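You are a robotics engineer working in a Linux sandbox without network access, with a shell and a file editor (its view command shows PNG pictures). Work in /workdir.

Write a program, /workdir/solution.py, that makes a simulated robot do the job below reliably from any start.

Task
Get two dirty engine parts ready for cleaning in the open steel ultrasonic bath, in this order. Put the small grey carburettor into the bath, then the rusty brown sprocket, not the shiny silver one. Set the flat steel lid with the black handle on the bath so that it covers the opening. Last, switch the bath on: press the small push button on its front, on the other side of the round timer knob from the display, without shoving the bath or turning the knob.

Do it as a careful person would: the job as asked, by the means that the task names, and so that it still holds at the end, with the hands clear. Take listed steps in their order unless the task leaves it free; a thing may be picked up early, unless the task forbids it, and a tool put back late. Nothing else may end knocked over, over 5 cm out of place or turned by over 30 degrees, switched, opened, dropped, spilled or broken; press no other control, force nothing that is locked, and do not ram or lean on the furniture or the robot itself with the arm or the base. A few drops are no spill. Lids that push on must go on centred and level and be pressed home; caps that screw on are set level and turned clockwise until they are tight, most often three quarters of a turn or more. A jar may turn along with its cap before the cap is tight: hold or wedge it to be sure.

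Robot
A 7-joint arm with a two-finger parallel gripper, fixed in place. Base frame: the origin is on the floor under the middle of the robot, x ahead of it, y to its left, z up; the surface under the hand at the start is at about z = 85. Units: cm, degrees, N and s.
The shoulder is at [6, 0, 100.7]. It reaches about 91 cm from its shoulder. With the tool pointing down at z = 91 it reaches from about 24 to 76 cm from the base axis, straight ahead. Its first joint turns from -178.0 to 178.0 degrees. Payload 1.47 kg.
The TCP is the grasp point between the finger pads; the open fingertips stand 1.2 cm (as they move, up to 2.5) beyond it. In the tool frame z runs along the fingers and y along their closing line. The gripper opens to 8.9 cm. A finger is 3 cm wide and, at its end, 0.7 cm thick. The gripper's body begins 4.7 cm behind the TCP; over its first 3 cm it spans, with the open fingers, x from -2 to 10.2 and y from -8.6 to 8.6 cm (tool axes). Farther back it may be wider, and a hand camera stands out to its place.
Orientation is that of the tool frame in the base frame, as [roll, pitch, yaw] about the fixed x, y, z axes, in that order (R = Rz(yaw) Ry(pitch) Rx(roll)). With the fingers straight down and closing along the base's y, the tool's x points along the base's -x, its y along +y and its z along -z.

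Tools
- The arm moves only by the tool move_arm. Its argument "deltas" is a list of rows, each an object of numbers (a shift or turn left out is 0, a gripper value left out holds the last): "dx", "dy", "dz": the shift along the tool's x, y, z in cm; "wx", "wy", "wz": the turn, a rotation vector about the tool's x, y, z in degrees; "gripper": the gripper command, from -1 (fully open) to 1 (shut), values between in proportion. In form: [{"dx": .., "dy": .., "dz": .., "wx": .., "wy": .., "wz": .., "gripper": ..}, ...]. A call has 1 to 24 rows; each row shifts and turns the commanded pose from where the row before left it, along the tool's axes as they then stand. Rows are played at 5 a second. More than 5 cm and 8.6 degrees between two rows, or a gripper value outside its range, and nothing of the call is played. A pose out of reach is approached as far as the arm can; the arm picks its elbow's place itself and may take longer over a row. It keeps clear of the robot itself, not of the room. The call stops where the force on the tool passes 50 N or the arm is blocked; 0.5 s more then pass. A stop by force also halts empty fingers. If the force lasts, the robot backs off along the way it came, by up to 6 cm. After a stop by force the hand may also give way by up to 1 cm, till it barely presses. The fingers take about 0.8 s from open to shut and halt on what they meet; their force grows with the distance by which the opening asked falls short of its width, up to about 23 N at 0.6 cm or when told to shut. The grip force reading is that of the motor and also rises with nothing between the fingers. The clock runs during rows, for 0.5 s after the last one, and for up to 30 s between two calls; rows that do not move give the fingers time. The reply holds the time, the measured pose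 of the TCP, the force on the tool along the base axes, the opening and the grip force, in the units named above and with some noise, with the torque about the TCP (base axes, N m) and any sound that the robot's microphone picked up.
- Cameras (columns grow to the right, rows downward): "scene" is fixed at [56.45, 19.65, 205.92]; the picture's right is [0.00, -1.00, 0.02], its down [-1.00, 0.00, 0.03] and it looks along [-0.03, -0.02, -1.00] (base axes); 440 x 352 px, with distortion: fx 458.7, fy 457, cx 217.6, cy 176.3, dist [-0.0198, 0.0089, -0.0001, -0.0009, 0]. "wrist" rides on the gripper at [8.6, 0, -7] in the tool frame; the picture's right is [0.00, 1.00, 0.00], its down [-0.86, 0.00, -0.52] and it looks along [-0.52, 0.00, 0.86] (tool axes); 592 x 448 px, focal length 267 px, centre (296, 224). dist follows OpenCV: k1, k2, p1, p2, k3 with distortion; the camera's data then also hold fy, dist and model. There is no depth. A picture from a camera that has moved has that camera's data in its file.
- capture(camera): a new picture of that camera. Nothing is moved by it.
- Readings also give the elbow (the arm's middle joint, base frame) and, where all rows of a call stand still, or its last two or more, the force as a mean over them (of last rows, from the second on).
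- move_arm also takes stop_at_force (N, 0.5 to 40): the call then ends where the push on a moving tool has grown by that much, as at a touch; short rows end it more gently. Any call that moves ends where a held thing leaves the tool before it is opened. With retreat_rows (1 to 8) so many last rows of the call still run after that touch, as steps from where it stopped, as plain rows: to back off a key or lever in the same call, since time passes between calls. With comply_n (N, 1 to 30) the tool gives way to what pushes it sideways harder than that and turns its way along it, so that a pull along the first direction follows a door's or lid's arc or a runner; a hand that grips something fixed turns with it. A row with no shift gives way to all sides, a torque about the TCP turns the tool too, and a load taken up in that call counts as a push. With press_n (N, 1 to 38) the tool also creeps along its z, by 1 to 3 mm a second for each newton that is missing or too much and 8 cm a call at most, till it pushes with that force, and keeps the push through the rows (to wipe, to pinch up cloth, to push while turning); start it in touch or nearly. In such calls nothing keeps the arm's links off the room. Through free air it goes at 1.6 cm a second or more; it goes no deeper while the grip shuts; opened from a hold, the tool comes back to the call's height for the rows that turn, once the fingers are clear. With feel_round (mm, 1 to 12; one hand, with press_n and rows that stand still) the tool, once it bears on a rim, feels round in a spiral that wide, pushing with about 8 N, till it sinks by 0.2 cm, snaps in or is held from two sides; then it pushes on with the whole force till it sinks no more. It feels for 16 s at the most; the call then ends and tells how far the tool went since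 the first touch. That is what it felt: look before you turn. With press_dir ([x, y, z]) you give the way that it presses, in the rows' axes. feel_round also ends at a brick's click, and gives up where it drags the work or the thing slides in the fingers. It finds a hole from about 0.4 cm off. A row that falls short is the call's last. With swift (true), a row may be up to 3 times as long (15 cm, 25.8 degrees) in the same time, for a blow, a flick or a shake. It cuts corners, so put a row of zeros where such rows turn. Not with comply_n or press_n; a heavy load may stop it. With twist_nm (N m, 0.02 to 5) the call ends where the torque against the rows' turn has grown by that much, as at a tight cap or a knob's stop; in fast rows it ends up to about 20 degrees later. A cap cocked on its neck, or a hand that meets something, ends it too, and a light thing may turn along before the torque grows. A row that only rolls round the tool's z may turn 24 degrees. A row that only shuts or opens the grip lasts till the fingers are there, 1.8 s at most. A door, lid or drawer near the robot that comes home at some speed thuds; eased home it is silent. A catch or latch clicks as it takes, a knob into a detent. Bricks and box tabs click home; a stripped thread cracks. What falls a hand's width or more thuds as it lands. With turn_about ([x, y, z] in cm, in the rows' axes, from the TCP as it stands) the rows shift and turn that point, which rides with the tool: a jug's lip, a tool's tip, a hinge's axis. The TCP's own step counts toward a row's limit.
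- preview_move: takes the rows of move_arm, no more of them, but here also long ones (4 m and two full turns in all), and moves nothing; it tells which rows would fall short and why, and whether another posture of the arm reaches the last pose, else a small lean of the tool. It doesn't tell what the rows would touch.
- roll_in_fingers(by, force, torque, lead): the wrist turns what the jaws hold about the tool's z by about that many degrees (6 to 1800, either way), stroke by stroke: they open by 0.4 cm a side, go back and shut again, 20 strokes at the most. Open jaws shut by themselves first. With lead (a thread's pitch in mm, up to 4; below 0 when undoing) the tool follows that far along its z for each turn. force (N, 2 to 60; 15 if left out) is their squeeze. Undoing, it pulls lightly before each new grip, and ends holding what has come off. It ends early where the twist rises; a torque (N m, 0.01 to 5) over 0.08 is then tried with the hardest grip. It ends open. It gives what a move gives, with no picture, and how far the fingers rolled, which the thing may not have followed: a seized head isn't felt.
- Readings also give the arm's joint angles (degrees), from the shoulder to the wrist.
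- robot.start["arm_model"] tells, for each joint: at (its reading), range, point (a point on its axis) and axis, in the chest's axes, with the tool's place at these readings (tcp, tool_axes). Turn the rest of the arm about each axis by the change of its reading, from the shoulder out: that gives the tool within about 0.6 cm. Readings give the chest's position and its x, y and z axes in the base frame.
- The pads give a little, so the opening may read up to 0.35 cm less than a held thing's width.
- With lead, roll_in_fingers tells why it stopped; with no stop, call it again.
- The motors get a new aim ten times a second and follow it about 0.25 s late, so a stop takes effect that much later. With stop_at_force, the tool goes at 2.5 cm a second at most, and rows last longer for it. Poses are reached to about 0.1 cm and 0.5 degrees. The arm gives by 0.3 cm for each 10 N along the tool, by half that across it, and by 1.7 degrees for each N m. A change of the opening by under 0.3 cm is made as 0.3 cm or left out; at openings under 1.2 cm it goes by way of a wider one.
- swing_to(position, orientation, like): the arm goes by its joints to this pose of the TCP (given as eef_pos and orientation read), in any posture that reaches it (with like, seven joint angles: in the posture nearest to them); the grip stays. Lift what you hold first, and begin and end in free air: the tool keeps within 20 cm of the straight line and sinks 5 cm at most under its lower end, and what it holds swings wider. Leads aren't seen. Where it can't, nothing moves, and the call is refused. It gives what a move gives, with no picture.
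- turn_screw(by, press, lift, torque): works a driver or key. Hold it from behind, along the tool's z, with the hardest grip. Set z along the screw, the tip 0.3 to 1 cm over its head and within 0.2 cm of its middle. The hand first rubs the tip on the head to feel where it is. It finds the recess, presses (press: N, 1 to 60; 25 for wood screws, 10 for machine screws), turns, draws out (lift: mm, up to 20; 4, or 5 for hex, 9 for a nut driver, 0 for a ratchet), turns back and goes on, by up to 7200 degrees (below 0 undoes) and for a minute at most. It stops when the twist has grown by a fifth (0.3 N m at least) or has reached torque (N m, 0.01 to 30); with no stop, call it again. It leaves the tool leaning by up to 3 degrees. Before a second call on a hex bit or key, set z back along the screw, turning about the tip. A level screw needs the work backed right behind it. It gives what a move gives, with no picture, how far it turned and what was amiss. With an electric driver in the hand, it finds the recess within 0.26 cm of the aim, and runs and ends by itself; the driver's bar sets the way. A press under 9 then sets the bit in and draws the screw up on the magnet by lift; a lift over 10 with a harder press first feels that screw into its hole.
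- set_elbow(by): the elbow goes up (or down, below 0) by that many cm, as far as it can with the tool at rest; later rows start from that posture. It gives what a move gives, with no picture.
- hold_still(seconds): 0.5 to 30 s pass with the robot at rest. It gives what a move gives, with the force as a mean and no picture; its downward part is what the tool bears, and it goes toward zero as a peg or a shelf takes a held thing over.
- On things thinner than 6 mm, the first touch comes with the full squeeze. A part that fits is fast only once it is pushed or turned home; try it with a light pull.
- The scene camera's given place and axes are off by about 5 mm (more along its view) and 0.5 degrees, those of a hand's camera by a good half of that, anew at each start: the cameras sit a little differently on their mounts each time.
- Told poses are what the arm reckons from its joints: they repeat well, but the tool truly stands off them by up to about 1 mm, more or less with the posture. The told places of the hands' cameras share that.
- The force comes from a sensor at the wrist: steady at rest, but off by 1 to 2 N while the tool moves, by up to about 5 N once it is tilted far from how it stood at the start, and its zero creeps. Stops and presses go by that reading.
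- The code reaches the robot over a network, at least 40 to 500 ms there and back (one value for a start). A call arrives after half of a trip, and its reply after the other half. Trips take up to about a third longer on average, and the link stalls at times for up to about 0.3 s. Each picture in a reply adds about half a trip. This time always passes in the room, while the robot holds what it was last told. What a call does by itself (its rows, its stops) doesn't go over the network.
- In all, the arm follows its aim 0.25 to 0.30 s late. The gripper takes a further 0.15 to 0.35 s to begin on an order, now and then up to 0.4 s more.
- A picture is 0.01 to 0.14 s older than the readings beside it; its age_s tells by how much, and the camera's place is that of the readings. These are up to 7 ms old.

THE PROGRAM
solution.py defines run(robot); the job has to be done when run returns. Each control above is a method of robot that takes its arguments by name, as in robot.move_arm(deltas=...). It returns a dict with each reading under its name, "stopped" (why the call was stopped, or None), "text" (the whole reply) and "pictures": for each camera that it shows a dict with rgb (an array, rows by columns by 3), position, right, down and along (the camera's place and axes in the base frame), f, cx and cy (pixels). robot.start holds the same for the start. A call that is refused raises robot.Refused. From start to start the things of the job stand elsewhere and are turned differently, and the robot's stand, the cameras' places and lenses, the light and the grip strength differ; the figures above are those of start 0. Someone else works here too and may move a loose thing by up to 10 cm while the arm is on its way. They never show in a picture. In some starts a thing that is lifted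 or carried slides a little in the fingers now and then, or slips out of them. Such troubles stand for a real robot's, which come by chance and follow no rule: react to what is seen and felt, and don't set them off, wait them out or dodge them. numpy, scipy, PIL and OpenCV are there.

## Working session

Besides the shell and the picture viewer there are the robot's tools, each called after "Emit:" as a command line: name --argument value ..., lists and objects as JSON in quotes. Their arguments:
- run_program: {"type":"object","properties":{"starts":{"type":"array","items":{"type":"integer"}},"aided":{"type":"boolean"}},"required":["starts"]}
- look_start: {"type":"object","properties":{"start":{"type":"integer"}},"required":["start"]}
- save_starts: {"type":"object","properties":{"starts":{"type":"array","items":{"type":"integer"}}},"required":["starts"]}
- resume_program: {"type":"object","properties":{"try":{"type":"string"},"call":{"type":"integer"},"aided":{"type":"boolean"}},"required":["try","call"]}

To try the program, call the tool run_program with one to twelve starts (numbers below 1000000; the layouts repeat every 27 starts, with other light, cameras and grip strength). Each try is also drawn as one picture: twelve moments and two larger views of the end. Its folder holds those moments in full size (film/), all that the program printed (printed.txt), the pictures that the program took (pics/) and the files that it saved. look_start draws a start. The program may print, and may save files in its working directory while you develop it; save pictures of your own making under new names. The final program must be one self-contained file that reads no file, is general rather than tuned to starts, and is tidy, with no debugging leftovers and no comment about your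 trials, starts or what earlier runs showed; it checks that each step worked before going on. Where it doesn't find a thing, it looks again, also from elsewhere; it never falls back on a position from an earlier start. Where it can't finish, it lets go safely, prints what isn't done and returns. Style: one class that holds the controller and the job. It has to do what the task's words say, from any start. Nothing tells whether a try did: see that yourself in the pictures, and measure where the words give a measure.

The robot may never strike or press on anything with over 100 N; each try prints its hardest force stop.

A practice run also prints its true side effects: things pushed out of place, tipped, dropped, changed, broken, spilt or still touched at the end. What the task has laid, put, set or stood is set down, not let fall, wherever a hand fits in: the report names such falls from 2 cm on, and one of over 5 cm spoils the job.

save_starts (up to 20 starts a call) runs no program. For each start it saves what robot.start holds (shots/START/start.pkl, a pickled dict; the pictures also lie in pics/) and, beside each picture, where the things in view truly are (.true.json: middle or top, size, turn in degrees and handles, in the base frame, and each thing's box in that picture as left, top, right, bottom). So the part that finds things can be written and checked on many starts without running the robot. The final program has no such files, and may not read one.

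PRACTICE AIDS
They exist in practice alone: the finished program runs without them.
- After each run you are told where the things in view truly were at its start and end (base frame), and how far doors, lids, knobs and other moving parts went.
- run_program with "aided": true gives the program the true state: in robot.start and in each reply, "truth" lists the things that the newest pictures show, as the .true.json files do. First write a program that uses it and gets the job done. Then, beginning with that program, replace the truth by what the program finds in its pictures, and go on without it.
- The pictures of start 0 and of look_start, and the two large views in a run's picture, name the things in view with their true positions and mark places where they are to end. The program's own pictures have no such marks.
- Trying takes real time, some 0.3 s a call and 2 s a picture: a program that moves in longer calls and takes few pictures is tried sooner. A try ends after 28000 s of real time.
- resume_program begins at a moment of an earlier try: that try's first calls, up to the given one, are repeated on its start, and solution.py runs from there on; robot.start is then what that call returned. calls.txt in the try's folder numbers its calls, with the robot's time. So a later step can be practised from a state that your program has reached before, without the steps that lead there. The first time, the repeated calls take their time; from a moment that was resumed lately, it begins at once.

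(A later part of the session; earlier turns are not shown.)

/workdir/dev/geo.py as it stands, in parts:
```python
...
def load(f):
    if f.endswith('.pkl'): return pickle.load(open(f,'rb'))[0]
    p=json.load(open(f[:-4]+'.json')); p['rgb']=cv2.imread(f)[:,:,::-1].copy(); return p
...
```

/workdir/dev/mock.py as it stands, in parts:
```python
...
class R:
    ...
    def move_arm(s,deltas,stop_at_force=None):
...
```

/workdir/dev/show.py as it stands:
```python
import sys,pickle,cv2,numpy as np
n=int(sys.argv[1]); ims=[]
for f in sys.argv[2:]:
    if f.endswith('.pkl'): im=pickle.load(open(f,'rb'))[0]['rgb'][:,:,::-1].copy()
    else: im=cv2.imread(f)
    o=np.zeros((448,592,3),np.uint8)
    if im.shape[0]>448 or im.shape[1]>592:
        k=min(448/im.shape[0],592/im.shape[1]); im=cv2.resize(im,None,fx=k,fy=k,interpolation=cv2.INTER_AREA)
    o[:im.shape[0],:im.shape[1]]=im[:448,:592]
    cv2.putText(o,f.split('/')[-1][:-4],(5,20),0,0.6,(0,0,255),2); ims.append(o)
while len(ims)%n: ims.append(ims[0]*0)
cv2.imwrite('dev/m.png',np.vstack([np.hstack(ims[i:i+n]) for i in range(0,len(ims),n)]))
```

Emit:
run_program --starts '[1,2,3,4,5,6]' --aided true

```text
start 1: the program ran to its end; ended at 94 s after 52 calls; force stops 0; side effects: carburettor was let fall 4 cm into its place; picture: runs/011_start1/film.png
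truly, at the start (base frame, cm): carburettor middle [48.4, 17.3, 89.3], turned -165.0 degrees; ultrasonic bath middle [77.2, 11.0, 94.0], turned -90.0 degrees; worn drive sprocket middle [39.7, 2.9, 85.3], turned 13.0 degrees; bath lid middle [49.4, 53.1, 86.6], turned 124.0 degrees
truly, at the end (base frame, cm): carburettor middle [59.9, 20.0, 88.9], turned -164.0 degrees; ultrasonic bath middle [77.2, 11.0, 94.0], turned -90.0 degrees; worn drive sprocket middle [39.7, 2.9, 85.3], turned 13.0 degrees; bath lid middle [49.4, 53.1, 86.6], turned 124.0 degrees; ultrasonic bath power button middle [68.2, 1.5, 87.6], slid to -0.0 (shut 0.0, open 0.2); ultrasonic bath timer knob middle [67.6, 7.6, 88.2], turned to 0.0 degrees (shut 0.0, open 270.0); 17 mm socket middle [72.2, 43.5, 86.3], turned -161.0 degrees; 10 mm socket middle [78.5, 41.5, 86.3], turned 80.0 degrees; ultrasonic bath cord middle [87.6, 29.8, 88.9]; 12 mm socket middle [71.2, 49.5, 86.3], turned 114.0 degrees; ultrasonic bath plug middle [93.8, 32.0, 99.0], turned -90.0 degrees; 14 mm socket middle [79.5, 46.5, 86.3], turned 148.0 degrees; new drive sprocket middle [87.0, 44.0, 85.3], turned -90.0 degrees; hardened old O-ring middle [77.0, 52.0, 85.2], turned -90.0 degrees; sponge middle [73.9, -14.0, 86.6]; hardened old O-ring middle [74.0, 55.0, 85.2], turned -90.0 degrees
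truly, parts that move: ultrasonic bath timer knob turns from 0 (shut) to 270 (open) degrees: 0 at the start, 0 to 0 on the way, 0 at the end; ultrasonic bath power button slides from 0 (shut) to 2 (open) mm: -0 at the start, -0 to -0 on the way, -0 at the end
load_carburettor the fingers did not get the carburettor 29.8
load_carburettor the carburettor slipped out of the fingers 61.5
load_carburettor the fingers met something above the carburettor 88.2

start 2: the program ran to its end; ended at 181 s after 88 calls; force stops 0; side effects: none; picture: runs/011_start2/film.png
truly, at the start (base frame, cm): carburettor middle [35.4, -37.8, 89.3], turned 30.0 degrees; ultrasonic bath middle [62.4, -46.8, 94.0], turned -135.0 degrees; worn drive sprocket middle [32.2, -28.1, 85.3], turned -63.0 degrees; bath lid middle [67.7, 2.8, 86.6], turned -117.0 degrees; ultrasonic bath power button middle [49.3, -47.1, 87.6], slid to -0.0 (shut 0.0, open 0.2)
truly, at the end (base frame, cm): ultrasonic bath middle [62.4, -46.8, 94.0], turned -135.0 degrees; bath lid middle [62.2, -46.9, 104.6], turned -134.0 degrees; ultrasonic bath power button middle [49.3, -47.1, 87.6], slid to -0.0 (shut 0.0, open 0.2); ultrasonic bath timer knob middle [53.2, -42.4, 88.2], turned to 0.0 degrees (shut 0.0, open 270.0); microfibre cloth middle [27.4, -54.3, 85.3], its own corners [[27.7, -37.9, 85.3], [11.5, -53.4, 85.3], [27.0, -69.8, 85.5], [43.2, -54.4, 85.4]], 100% lying open; sponge middle [42.4, -62.2, 86.6]; nut middle [49.1, -68.9, 85.8], turned -135.0 degrees; parts bin middle [47.4, -73.5, 91.2], turned -45.0 degrees; nut middle [46.0, -72.8, 85.8], turned -89.0 degrees; nut middle [49.9, -73.2, 85.8], turned -112.0 degrees; nut middle [42.4, -75.7, 85.8], turned -43.0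 degrees; nut middle [46.3, -77.4, 85.8], turned -66.0 degrees; ultrasonic bath cord middle [83.1, -40.8, 88.9]; 17 mm socket middle [81.8, -20.3, 86.3], turned 154.0 degrees
truly, parts that move: ultrasonic bath power button slides from 0 (shut) to 2 (open) mm: -0 at the start, -0 to 1.8 on the way, -0 at the end; ultrasonic bath timer knob turns from 0 (shut) to 270 (open) degrees: 0 at the start, 0 to 0 on the way, 0 at the end

start 3: the program ran to its end; ended at 177 s after 89 calls; force stops 0; side effects: none; picture: runs/011_start3/film.png
truly, at the start (base frame, cm): carburettor middle [37.8, -20.4, 89.3], turned 112.0 degrees; ultrasonic bath middle [62.4, -46.8, 94.0], turned -135.0 degrees; worn drive sprocket middle [38.6, -41.4, 85.3], turned 119.0 degrees; bath lid middle [61.4, -4.2, 86.6], turned 71.0 degrees
truly, at the end (base frame, cm): ultrasonic bath middle [62.4, -46.8, 94.0], turned -135.0 degrees; bath lid middle [62.5, -46.8, 104.6], turned -135.0 degrees; ultrasonic bath power button middle [49.3, -47.1, 87.6], slid to -0.0 (shut 0.0, open 0.2); ultrasonic bath timer knob middle [53.2, -42.4, 88.2], turned to 0.0 degrees (shut 0.0, open 270.0); microfibre cloth middle [27.5, -54.3, 85.3], its own corners [[27.7, -37.9, 85.3], [11.5, -53.4, 85.3], [27.0, -69.8, 85.5], [43.2, -54.4, 85.4]], 100% lying open; sponge middle [42.4, -62.1, 86.6]; parts bin middle [47.4, -73.5, 91.2], turned -45.0 degrees; ultrasonic bath cord middle [83.1, -40.8, 88.9]; 17 mm socket middle [81.8, -20.3, 86.3], turned 154.0 degrees
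truly, parts that move: ultrasonic bath timer knob turns from 0 (shut) to 270 (open) degrees: 0 at the start, 0 to 0 on the way, 0 at the end; ultrasonic bath power button slides from 0 (shut) to 2 (open) mm: -0 at the start, -0 to 1.7 on the way, -0 at the end

start 4: the program ran to its end; ended at 165 s after 89 calls; force stops 0; side effects: none; picture: runs/011_start4/film.png
truly, at the start (base frame, cm): carburettor middle [57.5, -3.2, 89.3], turned 32.0 degrees; ultrasonic bath middle [76.4, 3.9, 94.0], turned -85.0 degrees; worn drive sprocket middle [43.1, -2.3, 85.3], turned -1.0 degrees; bath lid middle [47.0, 41.0, 86.6], turned -118.0 degrees
truly, at the end (base frame, cm): ultrasonic bath middle [76.4, 3.9, 94.0], turned -85.0 degrees; bath lid middle [76.4, 4.0, 104.6], turned 94.0 degrees; ultrasonic bath power button middle [68.2, -6.3, 87.6], slid to -0.0 (shut 0.0, open 0.2); ultrasonic bath timer knob middle [67.1, -0.3, 88.2], turned to 0.0 degrees (shut 0.0, open 270.0); microfibre cloth middle [57.8, -24.0, 85.3], its own corners [[46.4, -12.2, 85.3], [45.9, -34.6, 85.3], [68.5, -35.3, 85.5], [69.0, -12.9, 85.4]], 100% lying open; sponge middle [73.9, -19.0, 86.6]; nut middle [83.5, -19.0, 85.8], turned -90.0 degrees; nut middle [84.0, -24.0, 85.8], turned -44.0 degrees; parts bin middle [85.5, -23.5, 91.2], turned 0.0 degrees; nut middle [87.0, -21.5, 85.8], turned -67.0 degrees; nut middle [83.5, -28.5, 85.8], turned 2.0 degrees; nut middle [87.5, -27.0, 85.8], turned -21.0 degrees; ultrasonic bath cord middle [86.5, 23.3, 89.6]
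truly, parts that move: ultrasonic bath timer knob turns from 0 (shut) to 270 (open) degrees: 0 at the start, 0 to 0 on the way, 0 at the end; ultrasonic bath power button slides from 0 (shut) to 2 (open) mm: -0 at the start, -0 to 1.8 on the way, -0 at the end

start 5: the program ran to its end; ended at 74 s after 51 calls; force stops 0; side effects: none; picture: runs/011_start5/film.png
truly, at the start (base frame, cm): carburettor middle [38.8, -23.4, 89.3], turned -129.0 degrees; ultrasonic bath middle [69.2, -42.5, 94.0], turned -135.0 degrees; worn drive sprocket middle [52.5, -34.9, 85.3], turned -159.0 degrees; bath lid middle [68.0, -6.7, 86.6], turned -106.0 degrees; ultrasonic bath power button middle [56.2, -42.7, 87.6], slid to -0.0 (shut 0.0, open 0.2); microfibre cloth middle [31.0, -50.8, 85.3], its own corners [[31.2, -34.4, 85.3], [15.1, -49.8, 85.3], [30.6, -66.3, 85.5], [46.8, -50.9, 85.4]], 100% lying open
truly, at the end (base frame, cm): carburettor middle [36.6, -32.3, 88.1], turned 68.0 degrees; ultrasonic bath middle [69.2, -42.5, 94.0], turned -135.0 degrees; worn drive sprocket middle [52.5, -34.9, 85.3], turned -159.0 degrees; bath lid middle [68.0, -6.7, 86.6], turned -106.0 degrees; ultrasonic bath power button middle [56.2, -42.7, 87.6], slid to -0.0 (shut 0.0, open 0.2); microfibre cloth middle [31.0, -50.8, 85.3], its own corners [[31.2, -34.4, 85.3], [15.1, -49.8, 85.3], [30.6, -66.3, 85.5], [46.8, -50.9, 85.4]], 100% lying open; ultrasonic bath timer knob middle [60.1, -38.0, 88.2], turned to 0.0 degrees (shut 0.0, open 270.0); sponge middle [45.9, -58.6, 86.6]; parts bin middle [50.9, -70.0, 91.2], turned -45.0 degrees
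truly, parts that move: ultrasonic bath power button slides from 0 (shut) to 2 (open) mm: -0 at the start, -0 to -0 on the way, -0 at the end; ultrasonic bath timer knob turns from 0 (shut) to 270 (open) degrees: 0 at the start, 0 to 0 on the way, 0 at the end
load_carburettor the carburettor slipped out of the fingers 27.3
load_carburettor the fingers met something above the carburettor 47.4
load_carburettor the fingers met something above the carburettor 69.9

start 6: the program crashed; ended at 0 s after 1 calls; force stops 0; side effects: none; picture: runs/011_start6/film.png
truly, at the start (base frame, cm): carburettor middle [34.5, 38.7, 89.3], turned -42.0 degrees; ultrasonic bath middle [43.2, 65.9, 94.0], turned -45.0 degrees; worn drive sprocket middle [17.5, 44.7, 85.3], turned 75.0 degrees; bath lid middle [4.8, 61.9, 86.6], turned -112.0 degrees
truly, at the end (base frame, cm): carburettor middle [34.5, 38.7, 89.3], turned -42.0 degrees; ultrasonic bath middle [43.2, 65.9, 94.0], turned -45.0 degrees; worn drive sprocket middle [17.5, 44.7, 85.3], turned 75.0 degrees; bath lid middle [4.8, 61.9, 86.6], turned -112.0 degrees
Traceback (most recent call last):
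  File "solution.py", line 629, in run
    BathJob(robot).run()
    ~~~~~~~~~~~~~~~~~~^^
  File "solution.py", line 602, in run
    self.swing(pose_at(self.shoulder + 36 * along(bearing) + [0, 0, 26], bearing))
    ~~~~~~~~~~^^^^^^^^^^^^^^^^^^^^^^^^^^^^^^^^^^^^^^^^^^^^^^^^^^^^^^^^^^^^^^^^^^^^
  File "solution.py", line 319, in swing
    self.read(self.robot.swing_to(
              ~~~~~~~~~~~~~~~~~~~^
Refused: it found no way there; nothing moved
```

```bash
cd /workdir && cat runs/011_start1/log.txt | cut -c1-230; echo; cat runs/011_start5/log.txt | cut -c1-230 | head -50; ls runs/011_start1
```

```text
swing [ 41.65  -4.97 126.71  -7.94   0.     0.  ] [-9.3, -9.8, 1.1, 76.1, 0.2, 113.7, -0.1]
pic 1 park [('carburettor', [48.4, 17.3, 89.3], -165.0, 0), ('ultrasonic bath', [77.2, 11.0, 94.0], -90.0, 0), ('worn drive sprocket', [39.7, 2.9, 85.3], 13.0, 0), ('bath lid', [49.4, 53.1, 86.6], 124.0, 0)]
opening 8.9 8.88 0.1 [0.0, 0.1, 0.1] [ 41.65  -4.96 126.73  -7.9   -0.    -0.1 ]
follow [ 70.04  10.33 117.51   9.16  20.     0.  ] -> [ 70.03  10.34 117.62   9.1   20.1    0.1 ] [0.4, 0.2, -0.2] 8.88 [3.1, 23.8, 9.5, 57.9, -4.5, 78.5, 2.1] None 10.0
pic 2 bath [('carburettor', [48.4, 17.3, 89.3], -165.0, 0), ('ultrasonic bath', [77.2, 11.0, 94.0], -90.0, 0), ('worn drive sprocket', [39.7, 2.9, 85.3], 13.0, 0), ('bath lid', [49.4, 53.1, 86.6], 124.0, 0)]
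follow [ 44.61  15.75 105.52  22.2   20.     0.  ] -> [ 44.64  15.7  105.49  22.1   20.1    0.1 ] [0.2, 0.2, 0.0] 8.88 [8.1, -28.3, 11.8, 135.2, 8.2, 52.6, -6.4] None 14.0
opening 8.9 8.88 0.0 [0.3, 0.2, 0.0] [ 44.67  15.7  105.51  22.1   20.1    0.1 ]
pic 3 carburettor_look [('carburettor', [48.4, 17.3, 89.3], -165.0, 0), ('ultrasonic bath', [77.2, 11.0, 94.0], -90.0, 0), ('worn drive sprocket', [39.7, 2.9, 85.3], 13.0, 0), ('bath lid', [49.4, 53.1, 86.6], 124.0, 0)]
opening 4.6 4.59 0.1 [0.2, 0.2, 0.0] [ 44.63  15.71 105.6   22.1   20.1    0.1 ]
follow [ 48.3   17.27 101.26  15.    12.     0.  ] -> [ 48.25  17.3  101.17  15.1   11.7   -0.3 ] [0.2, 0.2, 0.0] 4.59 [4.8, -13.2, 16.9, 126.2, 2.7, 54.8, 5.2] None 20.3
pic 4 carburettor_near [('carburettor', [48.4, 17.3, 89.3], -165.0, 0), ('ultrasonic bath', [77.2, 11.0, 94.0], -90.0, 0), ('worn drive sprocket', [39.7, 2.9, 85.3], 13.0, 0), ('bath lid', [49.4, 53.1, 86.6], 124.0, 0)]
follow [48.28 17.28 96.82 15.04 11.87 -0.14] -> [48.27 17.34 96.79 15.   11.9   0.2 ] [0.1, 0.1, 0.0] 4.59 [4.9, -10.9, 17.2, 131.5, 2.6, 47.0, 5.6] None 23.4
follow [48.3  17.27 93.26 15.   12.    0.  ] -> [48.35 17.24 93.34 15.1  12.3  -0.1 ] [0.2, 0.1, 0.2] 4.59 [4.8, -8.3, 17.7, 135.2, 1.3, 40.6, 6.5] None 26.3
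pic 5 carb_around [('carburettor', [54.7, 18.8, 89.3], -167.0, 0), ('ultrasonic bath', [77.2, 11.0, 94.0], -90.0, 0), ('worn drive sprocket', [39.7, 2.9, 85.3], 13.0, 0), ('bath lid', [49.4, 53.1, 86.6], 124.0, 0)]
opening 1.4 1.41 0.0 [0.1, 0.1, 0.1] [48.36 17.26 93.24 15.1  12.3  -0.1 ]
SETBACK the fingers did not get the carburettor
pic 6 setback [('carburettor', [54.7, 18.8, 89.3], -167.0, 0), ('ultrasonic bath', [77.2, 11.0, 94.0], -90.0, 0), ('worn drive sprocket', [39.7, 2.9, 85.3], 13.0, 0), ('bath lid', [49.4, 53.1, 86.6], 124.0, 0)]
opening 3.91 3.93 0.0 [0.0, 0.2, 0.2] [48.36 17.26 93.25 15.1  12.3  -0.1 ]
follow [ 48.25  17.3  101.17  15.1   11.7   -0.3 ] -> [ 48.24  17.25 101.25  15.1   11.6   -0.3 ] [-0.1, 0.2, -0.2] 3.93 [5.0, -13.1, 16.6, 126.0, 2.6, 55.1, 5.3] None 35.1
pic 7 setback [('carburettor', [54.7, 18.8, 89.3], -167.0, 0), ('ultrasonic bath', [77.2, 11.0, 94.0], -90.0, 0), ('worn drive sprocket', [39.7, 2.9, 85.3], 13.0, 0), ('bath lid', [49.4, 53.1, 86.6], 124.0, 0)]
opening 8.9 8.85 0.1 [0.0, 0.1, 0.0] [ 48.23  17.25 101.2   15.1   11.6   -0.3 ]
follow [ 70.04  10.33 117.51   9.16  20.     0.  ] -> [ 70.05  10.27 117.5    9.1   19.8    0.  ] [0.1, -0.1, -0.2] 8.85 [1.7, 24.2, 11.7, 57.4, -5.8, 79.0, 2.6] None 41.2
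pic 8 bath [('carburettor', [54.7, 18.8, 89.3], -167.0, 0), ('ultrasonic bath', [77.2, 11.0, 94.0], -90.0, 0), ('worn drive sprocket', [39.7, 2.9, 85.3], 13.0, 0), ('bath lid', [49.4, 53.1, 86.6], 124.0, 0)]
follow [ 50.88  17.33 105.52  21.11  20.     0.  ] -> [ 50.92  17.34 105.47  21.    19.9   -0.2 ] [0.1, 0.3, 0.0] 8.85 [4.4, -15.1, 15.3, 124.2, 5.4, 50.5, -3.8] None 44.7
opening 8.9 8.85 0.0 [0.2, 0.2, 0.0] [ 50.96  17.36 105.48  20.9   19.9   -0.1 ]
pic 9 carburettor_look [('carburettor', [54.7, 18.8, 89.3], -167.0, 0), ('ultrasonic bath', [77.2, 11.0, 94.0], -90.0, 0), ('worn drive sprocket', [39.7, 2.9, 85.3], 13.0, 0), ('bath lid', [49.4, 53.1, 86.6], 124.0, 0)]
opening 4.6 4.56 0.1 [0.1, 0.1, 0.0] [ 50.95  17.36 105.48  20.9   19.9   -0.1 ]
follow [ 54.6   18.78 101.26  13.    12.     0.  ] -> [ 54.62  18.89 101.26  13.1   12.1    0.1 ] [0.0, 0.0, 0.2] 4.56 [3.3, -0.4, 18.5, 113.3, -2.0, 55.1, 9.7] None 50.9
pic 10 carburettor_near [('carburettor', [54.7, 18.8, 89.3], -167.0, 0), ('ultrasonic bath', [77.2, 11.0, 94.0], -90.0, 0), ('bath lid', [49.4, 53.1, 86.6], 124.0, 0)]
follow [54.61 18.83 96.86 13.04 12.05  0.05] -> [54.57 18.74 96.83 13.2  12.1   0.  ] [-0.3, 0.1, 0.1] 4.56 [3.5, 1.5, 18.4, 118.7, -3.0, 48.0, 10.4] None 53.9
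follow [54.6  18.78 93.26 13.   12.    0.  ] -> [54.61 18.73 93.27 13.1  12.1   0.  ] [-0.2, 0.2, 0.1] 4.56 [3.7, 4.1, 18.2, 121.8, -4.6, 42.4, 11.6] None 56.7
pic 11 carb_around [('carburettor', [54.7, 18.8, 89.3], -167.0, 0), ('ultrasonic bath', [77.2, 11.0, 94.0], -90.0, 0), ('bath lid', [49.4, 53.1, 86.6], 124.0, 0)]
opening 1.4 2.61 26.3 [0.0, 0.2, 0.4] [54.62 18.74 93.32 13.2  12.2  -0.1 ]
follow [54.62 18.74 97.32 13.2  12.2  -0.1 ] -> [54.69 18.74 97.34 13.1  12.2   0.  ] [-0.1, 0.0, 0.0] 1.35 [3.6, 1.4, 18.2, 118.0, -2.9, 48.7, 10.3] stopped in row 6: the held thing left the tool; the commanded pose is now the me
SETBACK the carburettor slipped out of the fingers
pic 12 setback [('carburettor', [59.9, 20.0, 88.9], -164.0, 65), ('ultrasonic bath', [77.2, 11.0, 94.0], -90.0, 0), ('worn drive sprocket', [39.7, 2.9, 85.3], 13.0, 0), ('bath lid', [49.4, 53.1, 86.6], 124.0, 0)]
opening 3.85 3.87 0.0 [-0.1, 0.1, 0.0] [54.69 18.74 97.33 13.1  12.1   0.  ]
follow [ 54.62  18.89 101.26  13.1   12.1    0.1 ] -> [ 54.61  18.92 101.27  13.2   12.2    0.  ] [-0.1, 0.2, -0.2] 3.87 [3.8, -0.5, 18.0, 113.4, -2.0, 55.0, 9.7] None 67.5
pic 13 setback [('carburettor', [59.9, 20.0, 88.9], -164.0, 65), ('ultrasonic bath', [77.2, 11.0, 94.0], -90.0, 0), ('worn drive sprocket', [39.7, 2.9, 85.3], 13.0, 0), ('bath lid', [49.4, 53.1, 86.6], 124.0, 0)]
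opening 8.9 8.88 0.1 [0.0, 0.1, -0.2] [ 54.6   18.92 101.28  13.2   12.1    0.  ]
follow [ 70.04  10.33 117.51   9.16  20.     0.  ] -> [ 70.02  10.24 117.5    9.2   19.9    0.  ] [0.0, 0.4, -0.6] 8.88 [0.9, 24.0, 12.8, 57.9, -6.2, 78.8, 2.7] None 73.2
pic 14 bath [('carburettor', [59.9, 20.0, 88.9], -164.0, 65), ('ultrasonic bath', [77.2, 11.0, 94.0], -90.0, 0), ('worn drive sprocket', [39.7, 2.9, 85.3], 13.0, 0), ('bath lid', [49.4, 53.1, 86.6], 124.0, 0)]
follow [ 56.06  18.58 104.32  20.36  20.     0.  ] -> [ 56.05  18.66 104.36  20.4   20.2    0.  ] [0.3, 0.4, -0.2] 8.88 [2.6, -4.4, 17.4, 115.8, 1.9, 48.2, -1.3] None 76.8
opening 8.9 8.88 0.0 [0.1, 0.3, 0.0] [ 56.09  18.64 104.36  20.4   20.1    0.  ]
pic 15 carburettor_look [('carburettor', [59.9, 20.0, 88.9], -164.0, 65), ('ultrasonic bath', [77.2, 11.0, 94.0], -90.0, 0), ('worn drive sprocket', [39.7, 2.9, 85.3], 13.0, 0), ('bath lid', [49.4, 53.1, 86.6], 124.0, 0)]
opening 4.6 4.59 0.0 [0.1, 0.4, -0.2] [ 56.08  18.63 104.36  20.4   20.1    0.  ]
follow [59.57 19.91 99.97 16.   22.    0.  ] -> [59.6  19.93 99.9  16.1  21.9  -0.1 ] [0.4, 0.2, -0.3] 4.59 [3.3, 4.0, 18.0, 114.8, -5.0, 39.7, 8.1] None 83.2
pic 16 carburettor_near [('carburettor', [59.9, 20.0, 88.9], -164.0, 65), ('ultrasonic bath', [77.2, 11.0, 94.0], -90.0, 0), ('worn drive sprocket', [39.7, 2.9, 85.3], 13.0, 0), ('bath lid', [49.4, 53.1, 86.6], 124.0, 0)]
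follow [59.59 19.92 95.54 16.05 21.95 -0.04] -> [59.61 19.91 95.55 15.8  22.    0.4 ] [0.2, 0.2, 0.2] 4.59 [3.5, 6.8, 17.6, 119.0, -6.3, 32.6, 9.3] None 86.0
follow [59.57 19.91 91.97 16.   22.    0.  ] -> [59.65 19.89 94.28 15.8  22.2   0.1 ] [0.0, -0.2, 0.2] 4.65 [3.8, 7.9, 17.3, 120.1, -7.8, 30.4, 10.6] stopped in row 6: the force on the tool changed by as much as was asked; the com
SETBACK the fingers met something above the carburettor
pic 17 setback [('carburettor', [59.9, 20.0, 88.8], -165.0, 66), ('ultrasonic bath', [77.2, 11.0, 94.0], -90.0, 0), ('worn drive sprocket', [39.7, 2.9, 85.3], 13.0, 0), ('bath lid', [49.4, 53.1, 86.6], 124.0, 0)]
opening 7.15 7.11 0.0 [0.0, 0.2, 0.0] [59.59 19.93 94.26 15.8  22.2   0.1 ]
follow [59.6  19.93 99.9  16.1  21.9  -0.1 ] -> [59.68 19.91 99.86 16.1  22.   -0.4 ] [-0.3, 0.1, -0.2] 7.11 [3.7, 4.1, 17.6, 114.7, -5.5, 39.6, 8.6] None 93.2
pic 18 setback [('carburettor', [59.9, 20.0, 88.9], -164.0, 65), ('ultrasonic bath', [77.2, 11.0, 94.0], -90.0, 0), ('worn drive sprocket', [39.7, 2.9, 85.3], 13.0, 0), ('bath lid', [49.4, 53.1, 86.6], 124.0, 0)]

swing [ 27.76 -28.67 126.7  -52.78   0.     0.  ] [-47.3, -10.0, -4.5, 76.2, -0.7, 113.5, 0.7]
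pic 1 park [('carburettor', [38.8, -23.4, 89.3], -129.0, 0), ('ultrasonic bath', [69.2, -42.5, 94.0], -135.0, 0), ('worn drive sprocket', [52.5, -34.9, 85.3], -159.0, 0), ('bath lid', [68.0, -6.7, 86.6], -106.0, 0)]
opening 8.9 8.88 0.1 [0.2, -0.1, -0.2] [ 27.75 -28.69 126.71 -52.8    0.2    0.1 ]
follow [ 61.51 -36.7  116.56 -33.46  30.     0.  ] -> [ 61.52 -36.59 116.45 -33.4   29.8   -0.2 ] [0.9, -0.3, 0.5] 8.88 [-39.5, 16.2, 7.8, 75.7, -3.2, 58.4, 1.8] None 7.5
pic 2 bath [('carburettor', [38.8, -23.4, 89.3], -129.0, 0), ('ultrasonic bath', [69.2, -42.5, 94.0], -135.0, 0), ('worn drive sprocket', [52.5, -34.9, 85.3], -159.0, 0), ('bath lid', [68.0, -6.7, 86.6], -106.0, 0)]
follow [ 35.47 -21.02 105.52 -35.5   20.     0.  ] -> [ 35.44 -21.09 105.43 -35.7   20.1    0.3 ] [0.9, -0.2, 0.3] 8.88 [-41.1, -39.5, 4.2, 143.2, 4.3, 56.1, -3.5] None 10.6
opening 8.9 8.88 0.1 [0.7, -0.2, 0.2] [ 35.48 -21.11 105.47 -35.7   20.1    0.3 ]
pic 3 carburettor_look [('carburettor', [38.8, -23.4, 89.3], -129.0, 0), ('ultrasonic bath', [69.2, -42.5, 94.0], -135.0, 0), ('worn drive sprocket', [52.5, -34.9, 85.3], -159.0, 0), ('bath lid', [68.0, -6.7, 86.6], -106.0, 0)]
opening 4.6 4.59 0.1 [0.7, -0.2, 0.2] [ 35.48 -21.11 105.47 -35.7   20.1    0.3 ]
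follow [  38.94  -23.23  101.23 -129.     16.5     0.  ] -> [  38.9   -23.2   101.25 -128.9    16.4     0.2 ] [0.2, 0.0, 0.0] 4.59 [-73.1, -17.2, 41.8, 123.5, -5.3, 71.2, 97.9] None 17.7
pic 4 carburettor_near [('carburettor', [38.8, -23.4, 89.3], -129.0, 0), ('ultrasonic bath', [69.2, -42.5, 94.0], -135.0, 0), ('worn drive sprocket', [52.5, -34.9, 85.3], -159.0, 0), ('bath lid', [68.0, -6.7, 86.6], -106.0, 0)]
follow [  38.92  -23.22   96.84 -128.96   16.45    0.09] -> [  38.88  -23.15   96.82 -128.8    16.5     0.1 ] [0.1, 0.1, 0.0] 4.59 [-72.8, -14.9, 42.9, 129.1, -7.0, 64.3, 100.9] None 19.6
follow [  38.94  -23.23   93.23 -129.     16.5     0.  ] -> [  38.92  -23.26   93.25 -129.2    16.5    -0.4 ] [0.4, -0.1, -0.3] 4.59 [-73.3, -10.9, 44.3, 131.9, -10.0, 59.5, 104.9] None 22.0
pic 5 carb_around [('carburettor', [38.8, -23.4, 89.3], -129.0, 0), ('ultrasonic bath', [69.2, -42.5, 94.0], -135.0, 0), ('worn drive sprocket', [52.5, -34.9, 85.3], -159.0, 0), ('bath lid', [68.0, -6.7, 86.6], -106.0, 0)]
opening 1.4 2.59 27.3 [0.3, -0.1, -0.3] [  38.91  -23.27   93.26 -129.2    16.5    -0.4 ]
follow [  38.91  -23.27   97.26 -129.2    16.5    -0.4 ] -> [  38.93  -23.25   97.24 -129.2    16.5    -0.4 ] [0.1, -0.2, -3.1] 2.59 [-74.8, -14.8, 44.6, 127.8, -6.5, 65.6, 100.6] None 25.3
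pic 6 carb_held [('carburettor', [38.8, -23.5, 93.3], -129.0, 0), ('ultrasonic bath', [69.2, -42.5, 94.0], -135.0, 0), ('worn drive sprocket', [52.5, -34.9, 85.3], -159.0, 0), ('bath lid', [68.0, -6.7, 86.6], -106.0, 0)]
choice [ 8.51  6.8  -1.2  16.5   9.    0.    0.45] grasp [  38.94  -23.23   93.23 -129.     16.5     0.  ] side 0.0 foot [-2.13 -0.    7.95]
way 0.8678236752139536
follow [ 51.29 -28.37 108.48 -70.83  25.86  -0.12] -> [  42.79  -25.    100.84 -110.7    19.6    -0.2 ] [0.0, -0.3, -0.4] 1.4 [-72.8, -11.2, 44.6, 121.0, -12.8, 65.1, 87.4] stopped in row 6: the held thing left the tool; the comma
SETBACK the carburettor slipped out of the fingers
pic 7 setback [('carburettor', [36.5, -32.2, 88.1], 68.0, 122), ('ultrasonic bath', [69.2, -42.5, 94.0], -135.0, 0), ('worn drive sprocket', [52.5, -34.9, 85.3], -159.0, 0), ('bath lid', [68.0, -6.7, 86.6], -106.0, 0)]
opening 3.9 3.89 0.1 [0.3, -0.2, -0.1] [  42.79  -25.05  100.85 -110.6    19.6    -0.3 ]
pic 8 setback [('carburettor', [36.5, -32.2, 88.1], 68.0, 122), ('ultrasonic bath', [69.2, -42.5, 94.0], -135.0, 0), ('worn drive sprocket', [52.5, -34.9, 85.3], -159.0, 0), ('bath lid', [68.0, -6.7, 86.6], -106.0, 0)]
opening 8.9 8.88 0.1 [0.2, -0.2, -0.2] [  42.79  -25.05  100.85 -110.6    19.6    -0.3 ]
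follow [ 61.51 -36.7  116.56 -33.46  30.     0.  ] -> [ 61.53 -36.64 116.57 -33.5   30.     0.2 ] [0.9, -0.1, 0.3] 8.88 [-69.6, 21.5, 47.9, 75.0, -21.1, 60.6, 11.0] None 33.9
pic 9 bath [('carburettor', [36.5, -32.2, 88.1], 68.0, 122), ('ultrasonic bath', [69.2, -42.5, 94.0], -135.0, 0), ('worn drive sprocket', [52.5, -34.9, 85.3], -159.0, 0), ('bath lid', [68.0, -6.7, 86.6], -106.0, 0)]
follow [ 33.68 -29.23 103.32 -46.54  20.     0.  ] -> [ 33.64 -29.18 103.34 -46.5   20.2   -0.2 ] [0.9, 0.1, 0.4] 8.88 [-81.1, -35.1, 29.1, 139.9, 23.3, 53.0, -18.2] None 36.9
opening 8.9 8.88 0.0 [0.9, 0.0, 0.1] [ 33.68 -29.23 103.29 -46.5   20.1   -0.2 ]
pic 10 carburettor_look [('carburettor', [36.5, -32.2, 88.1], 68.0, 122), ('ultrasonic bath', [69.2, -42.5, 94.0], -135.0, 0), ('worn drive sprocket', [52.5, -34.9, 85.3], -159.0, 0), ('bath lid', [68.0, -6.7, 86.6], -106.0, 0)]
opening 4.6 4.59 0.1 [0.7, 0.0, 0.1] [ 33.68 -29.23 103.29 -46.5   20.1   -0.3 ]
follow [ 36.42 -32.4   99.03  68.    16.5    0.  ] -> [ 36.39 -32.39  99.12  67.7   16.5    0.  ] [-0.4, 0.1, -0.2] 4.59 [-64.9, 0.8, 11.0, 111.6, 14.2, 76.9, -126.0] None 43.9
pic 11 carburettor_near [('carburettor', [36.5, -32.2, 88.1], 68.0, 122), ('ultrasonic bath', [69.2, -42.5, 94.0], -135.0, 0), ('worn drive sprocket', [52.5, -34.9, 85.3], -159.0, 0), ('bath lid', [68.0, -6.7, 86.6], -106.0, 0)]
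follow [ 36.41 -32.4   94.67  67.86  16.5    0.  ] -> [ 36.37 -32.35  94.58  68.1   16.6    0.1 ] [-0.4, 0.2, 0.0] 4.59 [-64.2, 3.0, 10.7, 116.6, 14.3, 70.0, -127.7] None 45.8
follow [ 36.42 -32.4   91.03  68.    16.5    0.  ] -> [ 36.45 -32.46  93.53  68.2   16.5    0.1 ] [-0.5, 0.1, -0.2] 4.59 [-63.9, 3.8, 10.6, 117.4, 14.3, 68.4, -127.9] stopped in row 5: the force on the tool changed by as much as w
SETBACK the fingers met something above the carburettor
pic 12 setback [('carburettor', [36.5, -32.3, 88.1], 68.0, 122), ('ultrasonic bath', [69.2, -42.5, 94.0], -135.0, 0), ('worn drive sprocket', [52.5, -34.9, 85.3], -159.0, 0), ('bath lid', [68.0, -6.7, 86.6], -106.0, 0)]
opening 7.09 7.07 0.0 [-0.5, 0.1, -0.3] [ 36.45 -32.46  93.53  68.2   16.5    0.1 ]
follow [ 36.39 -32.39  99.12  67.7   16.5    0.  ] -> [ 36.35 -32.38  99.13  67.7   16.5    0.  ] [-0.5, -0.2, 0.0] 7.07 [-63.7, 0.7, 9.7, 111.6, 14.2, 76.9, -126.0] None 50.7
pic 13 setback [('carburettor', [36.5, -32.3, 88.1], 68.0, 122), ('ultrasonic bath', [69.2, -42.5, 94.0], -135.0, 0), ('worn drive sprocket', [52.5, -34.9, 85.3], -159.0, 0), ('bath lid', [68.0, -6.7, 86.6], -106.0, 0)]
opening 8.9 8.88 0.1 [-0.5, -0.1, -0.4] [ 36.34 -32.37  99.11  67.8   16.4   -0.4 ]
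follow [ 61.51 -36.7  116.56 -33.46  30.     0.  ] -> [ 61.51 -36.88 116.5  -33.9   29.8    0.3 ] [0.6, -0.5, -0.1] 8.88 [-40.1, 16.6, 8.1, 75.1, -2.9, 58.7, 1.8] None 56.4
pic 14 bath [('carburettor', [36.5, -32.3, 88.1], 68.0, 122), ('ultrasonic bath', [69.2, -42.5, 94.0], -135.0, 0), ('worn drive sprocket', [52.5, -34.9, 85.3], -159.0, 0), ('bath lid', [68.0, -6.7, 86.6], -106.0, 0)]
follow [ 33.69 -29.32 103.32 -46.63  20.     0.  ] -> [ 33.7  -29.28 103.31 -46.4   20.1   -0.2 ] [0.7, -0.2, 0.1] 8.88 [-50.0, -30.0, 3.1, 140.6, 2.0, 49.2, -1.7] None 59.4
opening 8.9 8.88 0.1 [0.7, -0.3, 0.3] [ 33.69 -29.29 103.31 -46.4   20.    -0.3 ]
pic 15 carburettor_look [('carburettor', [36.5, -32.3, 88.1], 68.0, 122), ('ultrasonic bath', [69.2, -42.5, 94.0], -135.0, 0), ('worn drive sprocket', [52.5, -34.9, 85.3], -159.0, 0), ('bath lid', [68.0, -6.7, 86.6], -106.0, 0)]
opening 4.6 4.64 0.1 [0.7, -0.3, 0.4] [ 33.7  -29.29 103.31 -46.4   20.    -0.3 ]
follow [ 36.42 -32.5   99.03  68.    16.5    0.  ] -> [ 36.47 -32.52  99.08  67.8   16.7   -0.1 ] [-0.2, 0.0, 0.0] 4.59 [-27.0, 1.2, -27.4, 111.3, 15.1, 77.0, -126.8] None 66.3
pic 16 carburettor_near [('carburettor', [36.5, -32.3, 88.1], 68.0, 122), ('ultrasonic bath', [69.2, -42.5, 94.0], -135.0, 0), ('worn drive sprocket', [52.5, -34.9, 85.3], -159.0, 0), ('bath lid', [68.0, -6.7, 86.6], -106.0, 0)]
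follow [ 36.44 -32.51  94.65  67.91  16.59  -0.04] -> [ 36.34 -32.51  94.57  68.2   16.7   -0.1 ] [-0.3, 0.1, -0.1] 4.59 [-27.1, 3.5, -27.3, 116.3, 16.6, 70.5, -129.7] None 68.2
calls.txt
film
film.png
log.txt
p01_park.pkl
p02_bath.pkl
p03_carburettor_look.pkl
p04_carburettor_near.pkl
p05_carb_around.pkl
p06_setback.pkl
p07_setback.pkl
p08_bath.pkl
p09_carburettor_look.pkl
p10_carburettor_near.pkl
p11_carb_around.pkl
p12_setback.pkl
p13_setback.pkl
p14_bath.pkl
p15_carburettor_look.pkl
p16_carburettor_near.pkl
p17_setback.pkl
p18_setback.pkl
pics
printed.txt
solution.py
```

View /workdir/runs/011_start1/film.png

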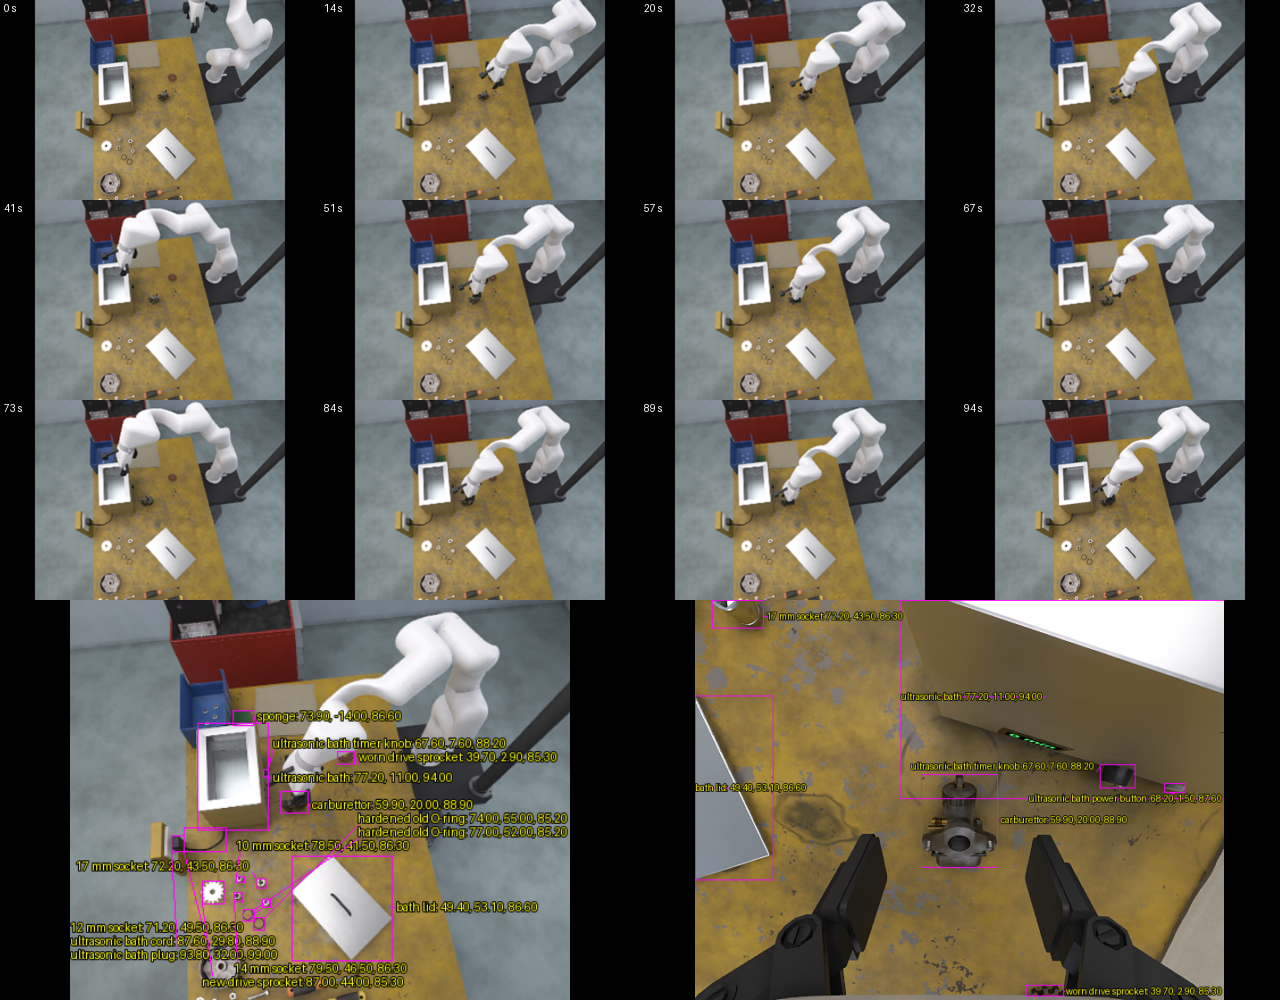

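```bash
cd /workdir && python3 dev/show.py 3 runs/011_start1/p11_carb_around.pkl runs/011_start1/p12_setback.pkl runs/011_start1/p15_carburettor_look.pkl runs/011_start5/p06_carb_held.pkl runs/011_start5/p10_carburettor_look.pkl runs/011_start5/p11_carburettor_near.pkl; python3 -c "
import pickle
p=pickle.load(open('runs/011_start5/p10_carburettor_look.pkl','rb'))
print([t for t in p[3] if t['name']=='carburettor'])
p=pickle.load(open('runs/011_start1/p15_carburettor_look.pkl','rb'))
print([t for t in p[3] if t['name']=='carburettor'])
print({k:v for k,v in p[0].items() if k!='rgb'})
"; cat runs/011_start1/calls.txt | cut -c1-150 | sed -n 20,40p
```

```text
[{'name': 'carburettor', 'centre': [36.5, -32.2, 88.1], 'size': [7.1, 6.0, 8.6], 'yaw': 68.0, 'tilt': 122, 'foot_top_z': [82.8, 93.4]}]
[{'name': 'carburettor', 'centre': [59.9, 20.0, 88.9], 'size': [7.1, 6.0, 8.6], 'yaw': -164.0, 'tilt': 65, 'foot_top_z': [83.8, 93.9]}]
{'position': array([ 61.38,  20.62, 113.89]), 'right': array([ 3.498e-01, -9.368e-01, -8.000e-04]), 'down': array([-0.9194, -0.3434,  0.1917]), 'along': array([-0.1799, -0.0664, -0.9814]), 'f': 266.8, 'cx': 296.0, 'cy': 224.0, 'age_s': 0.038}
20 37.8 s move_arm
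21 41.2 s move_arm
22 41.6 s capture
23 44.7 s move_arm
24 45.9 s move_arm
25 46.4 s capture
26 48.7 s move_arm
27 50.9 s move_arm
28 51.4 s capture
29 53.9 s move_arm
30 56.7 s move_arm
31 57.1 s capture
32 59.2 s move_arm
33 61.5 s move_arm
34 62.0 s capture
35 64.1 s move_arm
36 67.5 s move_arm
37 68.0 s capture
38 70.1 s move_arm
39 73.2 s move_arm
40 73.7 s capture
```

View /workdir/dev/m.png

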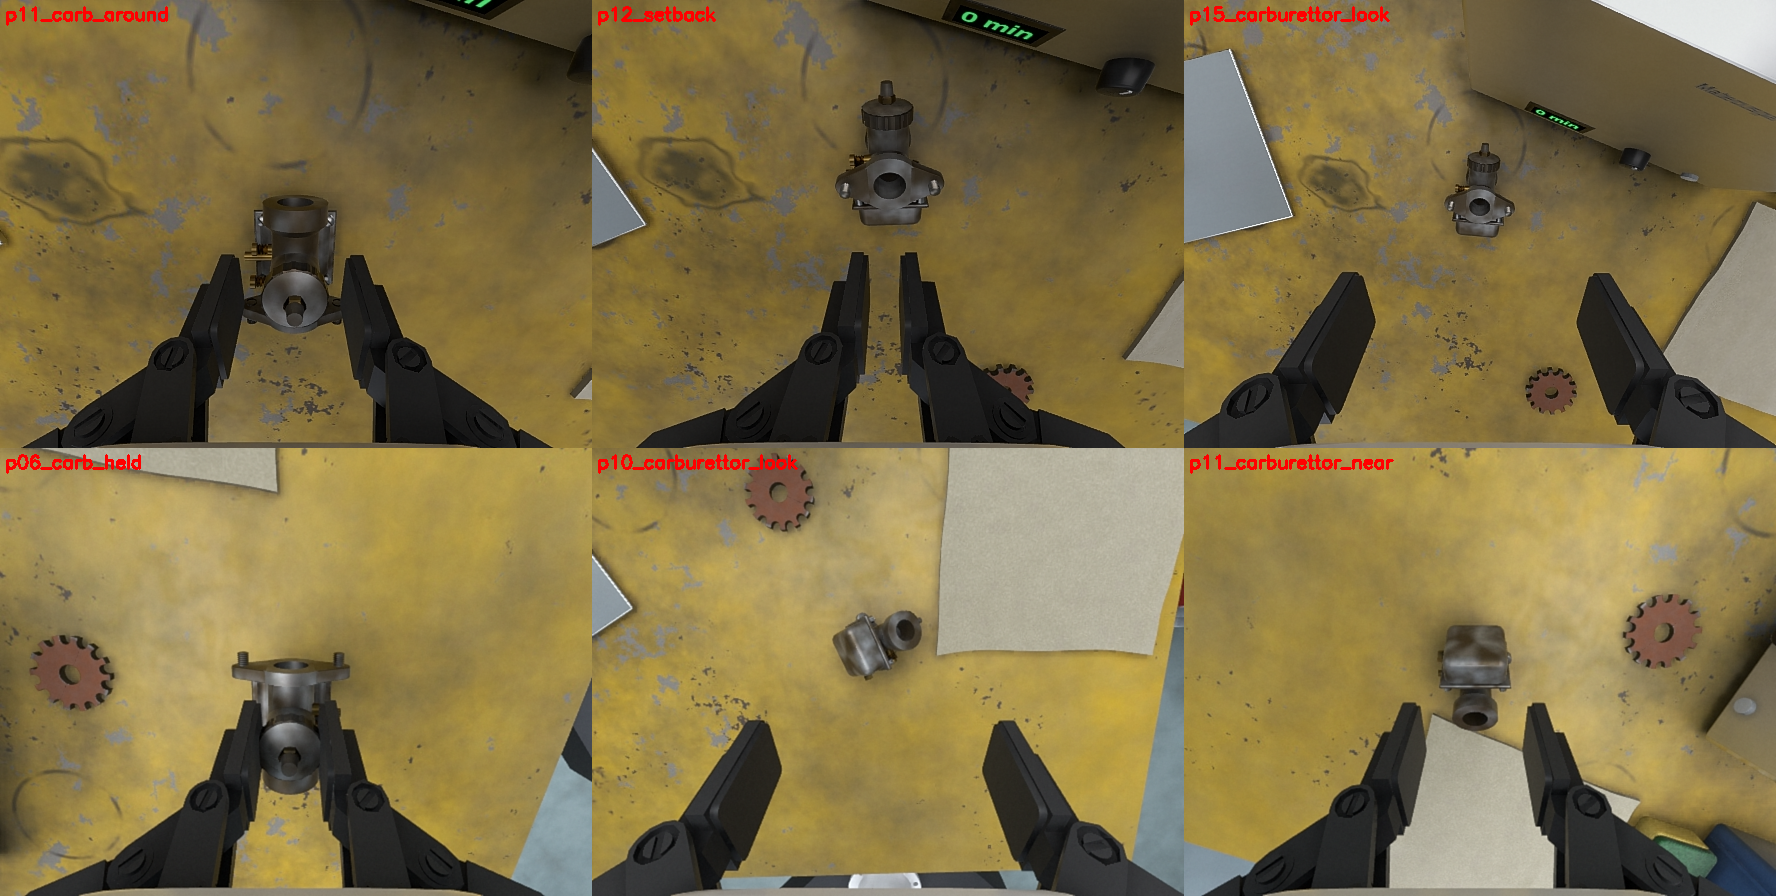

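```bash
cd /workdir && cp solution.py dev/aided_v1.py && cat > solution.py <<'EOF'
import pickle, numpy as np
from scipy.spatial.transform import Rotation as Rot
def run(robot):
    r = robot.start
    R = Rot.from_euler('xyz', r['orientation'], degrees=True).as_matrix()
    up = R.T @ [0, 0, 1]
    for i in range(10):
        d = up * 0.35
        r = robot.move_arm(deltas=[dict(dx=d[0], dy=d[1], dz=d[2])] * 2)
        c = robot.capture(camera='wrist')
        t = [(t['centre'], t['yaw'], t['tilt']) for t in c['truth'] if t['name'] == 'carburettor']
        print(r['time_s'], r['eef_pos'], r['width'], r['gripper_force'], r['wrist_force'], r['stopped'], t)
        if r['width'] < 2: 
            print(r['text']); break
EOF
```

```text
(no output)
```

Emit:
resume_program --try "011_start1" --call 32 --aided true

```text
start 1: the program ran to its end; ended at 73 s after 12 calls; force stops 0; side effects: carburettor was let fall 4 cm into its place; picture: runs/012_start1/film.png
truly, at the start (base frame, cm): carburettor middle [48.4, 17.3, 89.3], turned -165.0 degrees; ultrasonic bath middle [77.2, 11.0, 94.0], turned -90.0 degrees; worn drive sprocket middle [39.7, 2.9, 85.3], turned 13.0 degrees; bath lid middle [49.4, 53.1, 86.6], turned 124.0 degrees
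truly, at the end (base frame, cm): carburettor middle [49.0, 17.5, 88.4], turned -166.0 degrees; ultrasonic bath middle [77.2, 11.0, 94.0], turned -90.0 degrees; worn drive sprocket middle [39.7, 2.9, 85.3], turned 13.0 degrees; bath lid middle [49.4, 53.1, 86.6], turned 124.0 degrees; ultrasonic bath timer knob middle [67.6, 7.6, 88.2], turned to 0.0 degrees (shut 0.0, open 270.0); 17 mm socket middle [72.2, 43.5, 86.3], turned -161.0 degrees; 10 mm socket middle [78.5, 41.5, 86.3], turned 80.0 degrees; ultrasonic bath cord middle [87.6, 29.8, 88.9]; 12 mm socket middle [71.2, 49.5, 86.3], turned 114.0 degrees; 14 mm socket middle [79.5, 46.5, 86.3], turned 148.0 degrees; sponge middle [73.9, -14.0, 86.6]; microfibre cloth middle [57.8, -19.0, 85.3], its own corners [[46.4, -7.2, 85.3], [45.9, -29.6, 85.3], [68.5, -30.3, 85.5], [69.0, -7.9, 85.4]], 100% lying open; ultrasonic bath plug middle [93.8, 32.0, 99.0], turned -90.0 degrees; hardened old O-ring middle [77.0, 52.0, 85.2], turned -90.0 degrees; new drive sprocket middle [87.0, 44.0, 85.3], turned -90.0 degrees; hardened old O-ring middle [74.0, 55.0, 85.2], turned -90.0 degrees
truly, parts that move: ultrasonic bath timer knob turns from 0 (shut) to 270 (open) degrees: 0 at the start, 0 to 0 on the way, 0 at the end
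60.7 [54.65, 18.74, 93.94] 2.61 26.5 [-0.1, 0.3, -2.5] None [([54.7, 18.9, 90.0], -167.0, 0)]
62.9 [54.65, 18.7, 94.66] 2.61 26.0 [-0.2, 0.0, -3.0] None [([54.7, 18.9, 90.7], -167.0, 0)]
65.1 [54.61, 18.69, 95.33] 2.61 25.6 [-0.3, 0.3, -2.8] None [([54.7, 18.9, 91.3], -167.0, 0)]
67.2 [54.66, 18.73, 96.07] 2.61 25.3 [-0.1, 0.1, -2.7] None [([54.7, 18.9, 92.0], -167.0, 0)]
69.4 [54.61, 18.72, 96.75] 2.61 25.8 [-0.1, 0.2, -2.7] None [([54.7, 18.9, 92.7], -167.0, 0)]
71.7 [54.63, 18.72, 97.52] 1.35 0.1 [-0.1, 0.0, -0.1] stopped in row 2: the held thing left the tool; the commanded pose is now the measured one [([49.0, 17.5, 88.4], -166.0, 68)]
time_s: 71.7
eef_pos: [54.63, 18.72, 97.52]
orientation: [180.0, -12.2, 13.1]
wrist_force: [-0.1, 0.0, -0.1]
wrist_torque: [0.01, -0.03, 0.0]
width: 1.35
gripper_force: 0.1
joint angles: [3.6, 1.1, 18.2, 117.9, -2.8, 49.0, 10.2]
elbow: [11.39, 2.0, 129.89]
joints allow a turn about the tool's z of: [160.0, -180.0]
chest position: [0.0, 0.0, 100.71]
chest axes: [[1.0, 0.0, 0.0], [0.0, 1.0, 0.0], [0.0, 0.0, 1.0]]
stopped in row 2: the held thing left the tool; the commanded pose is now the measured one
```

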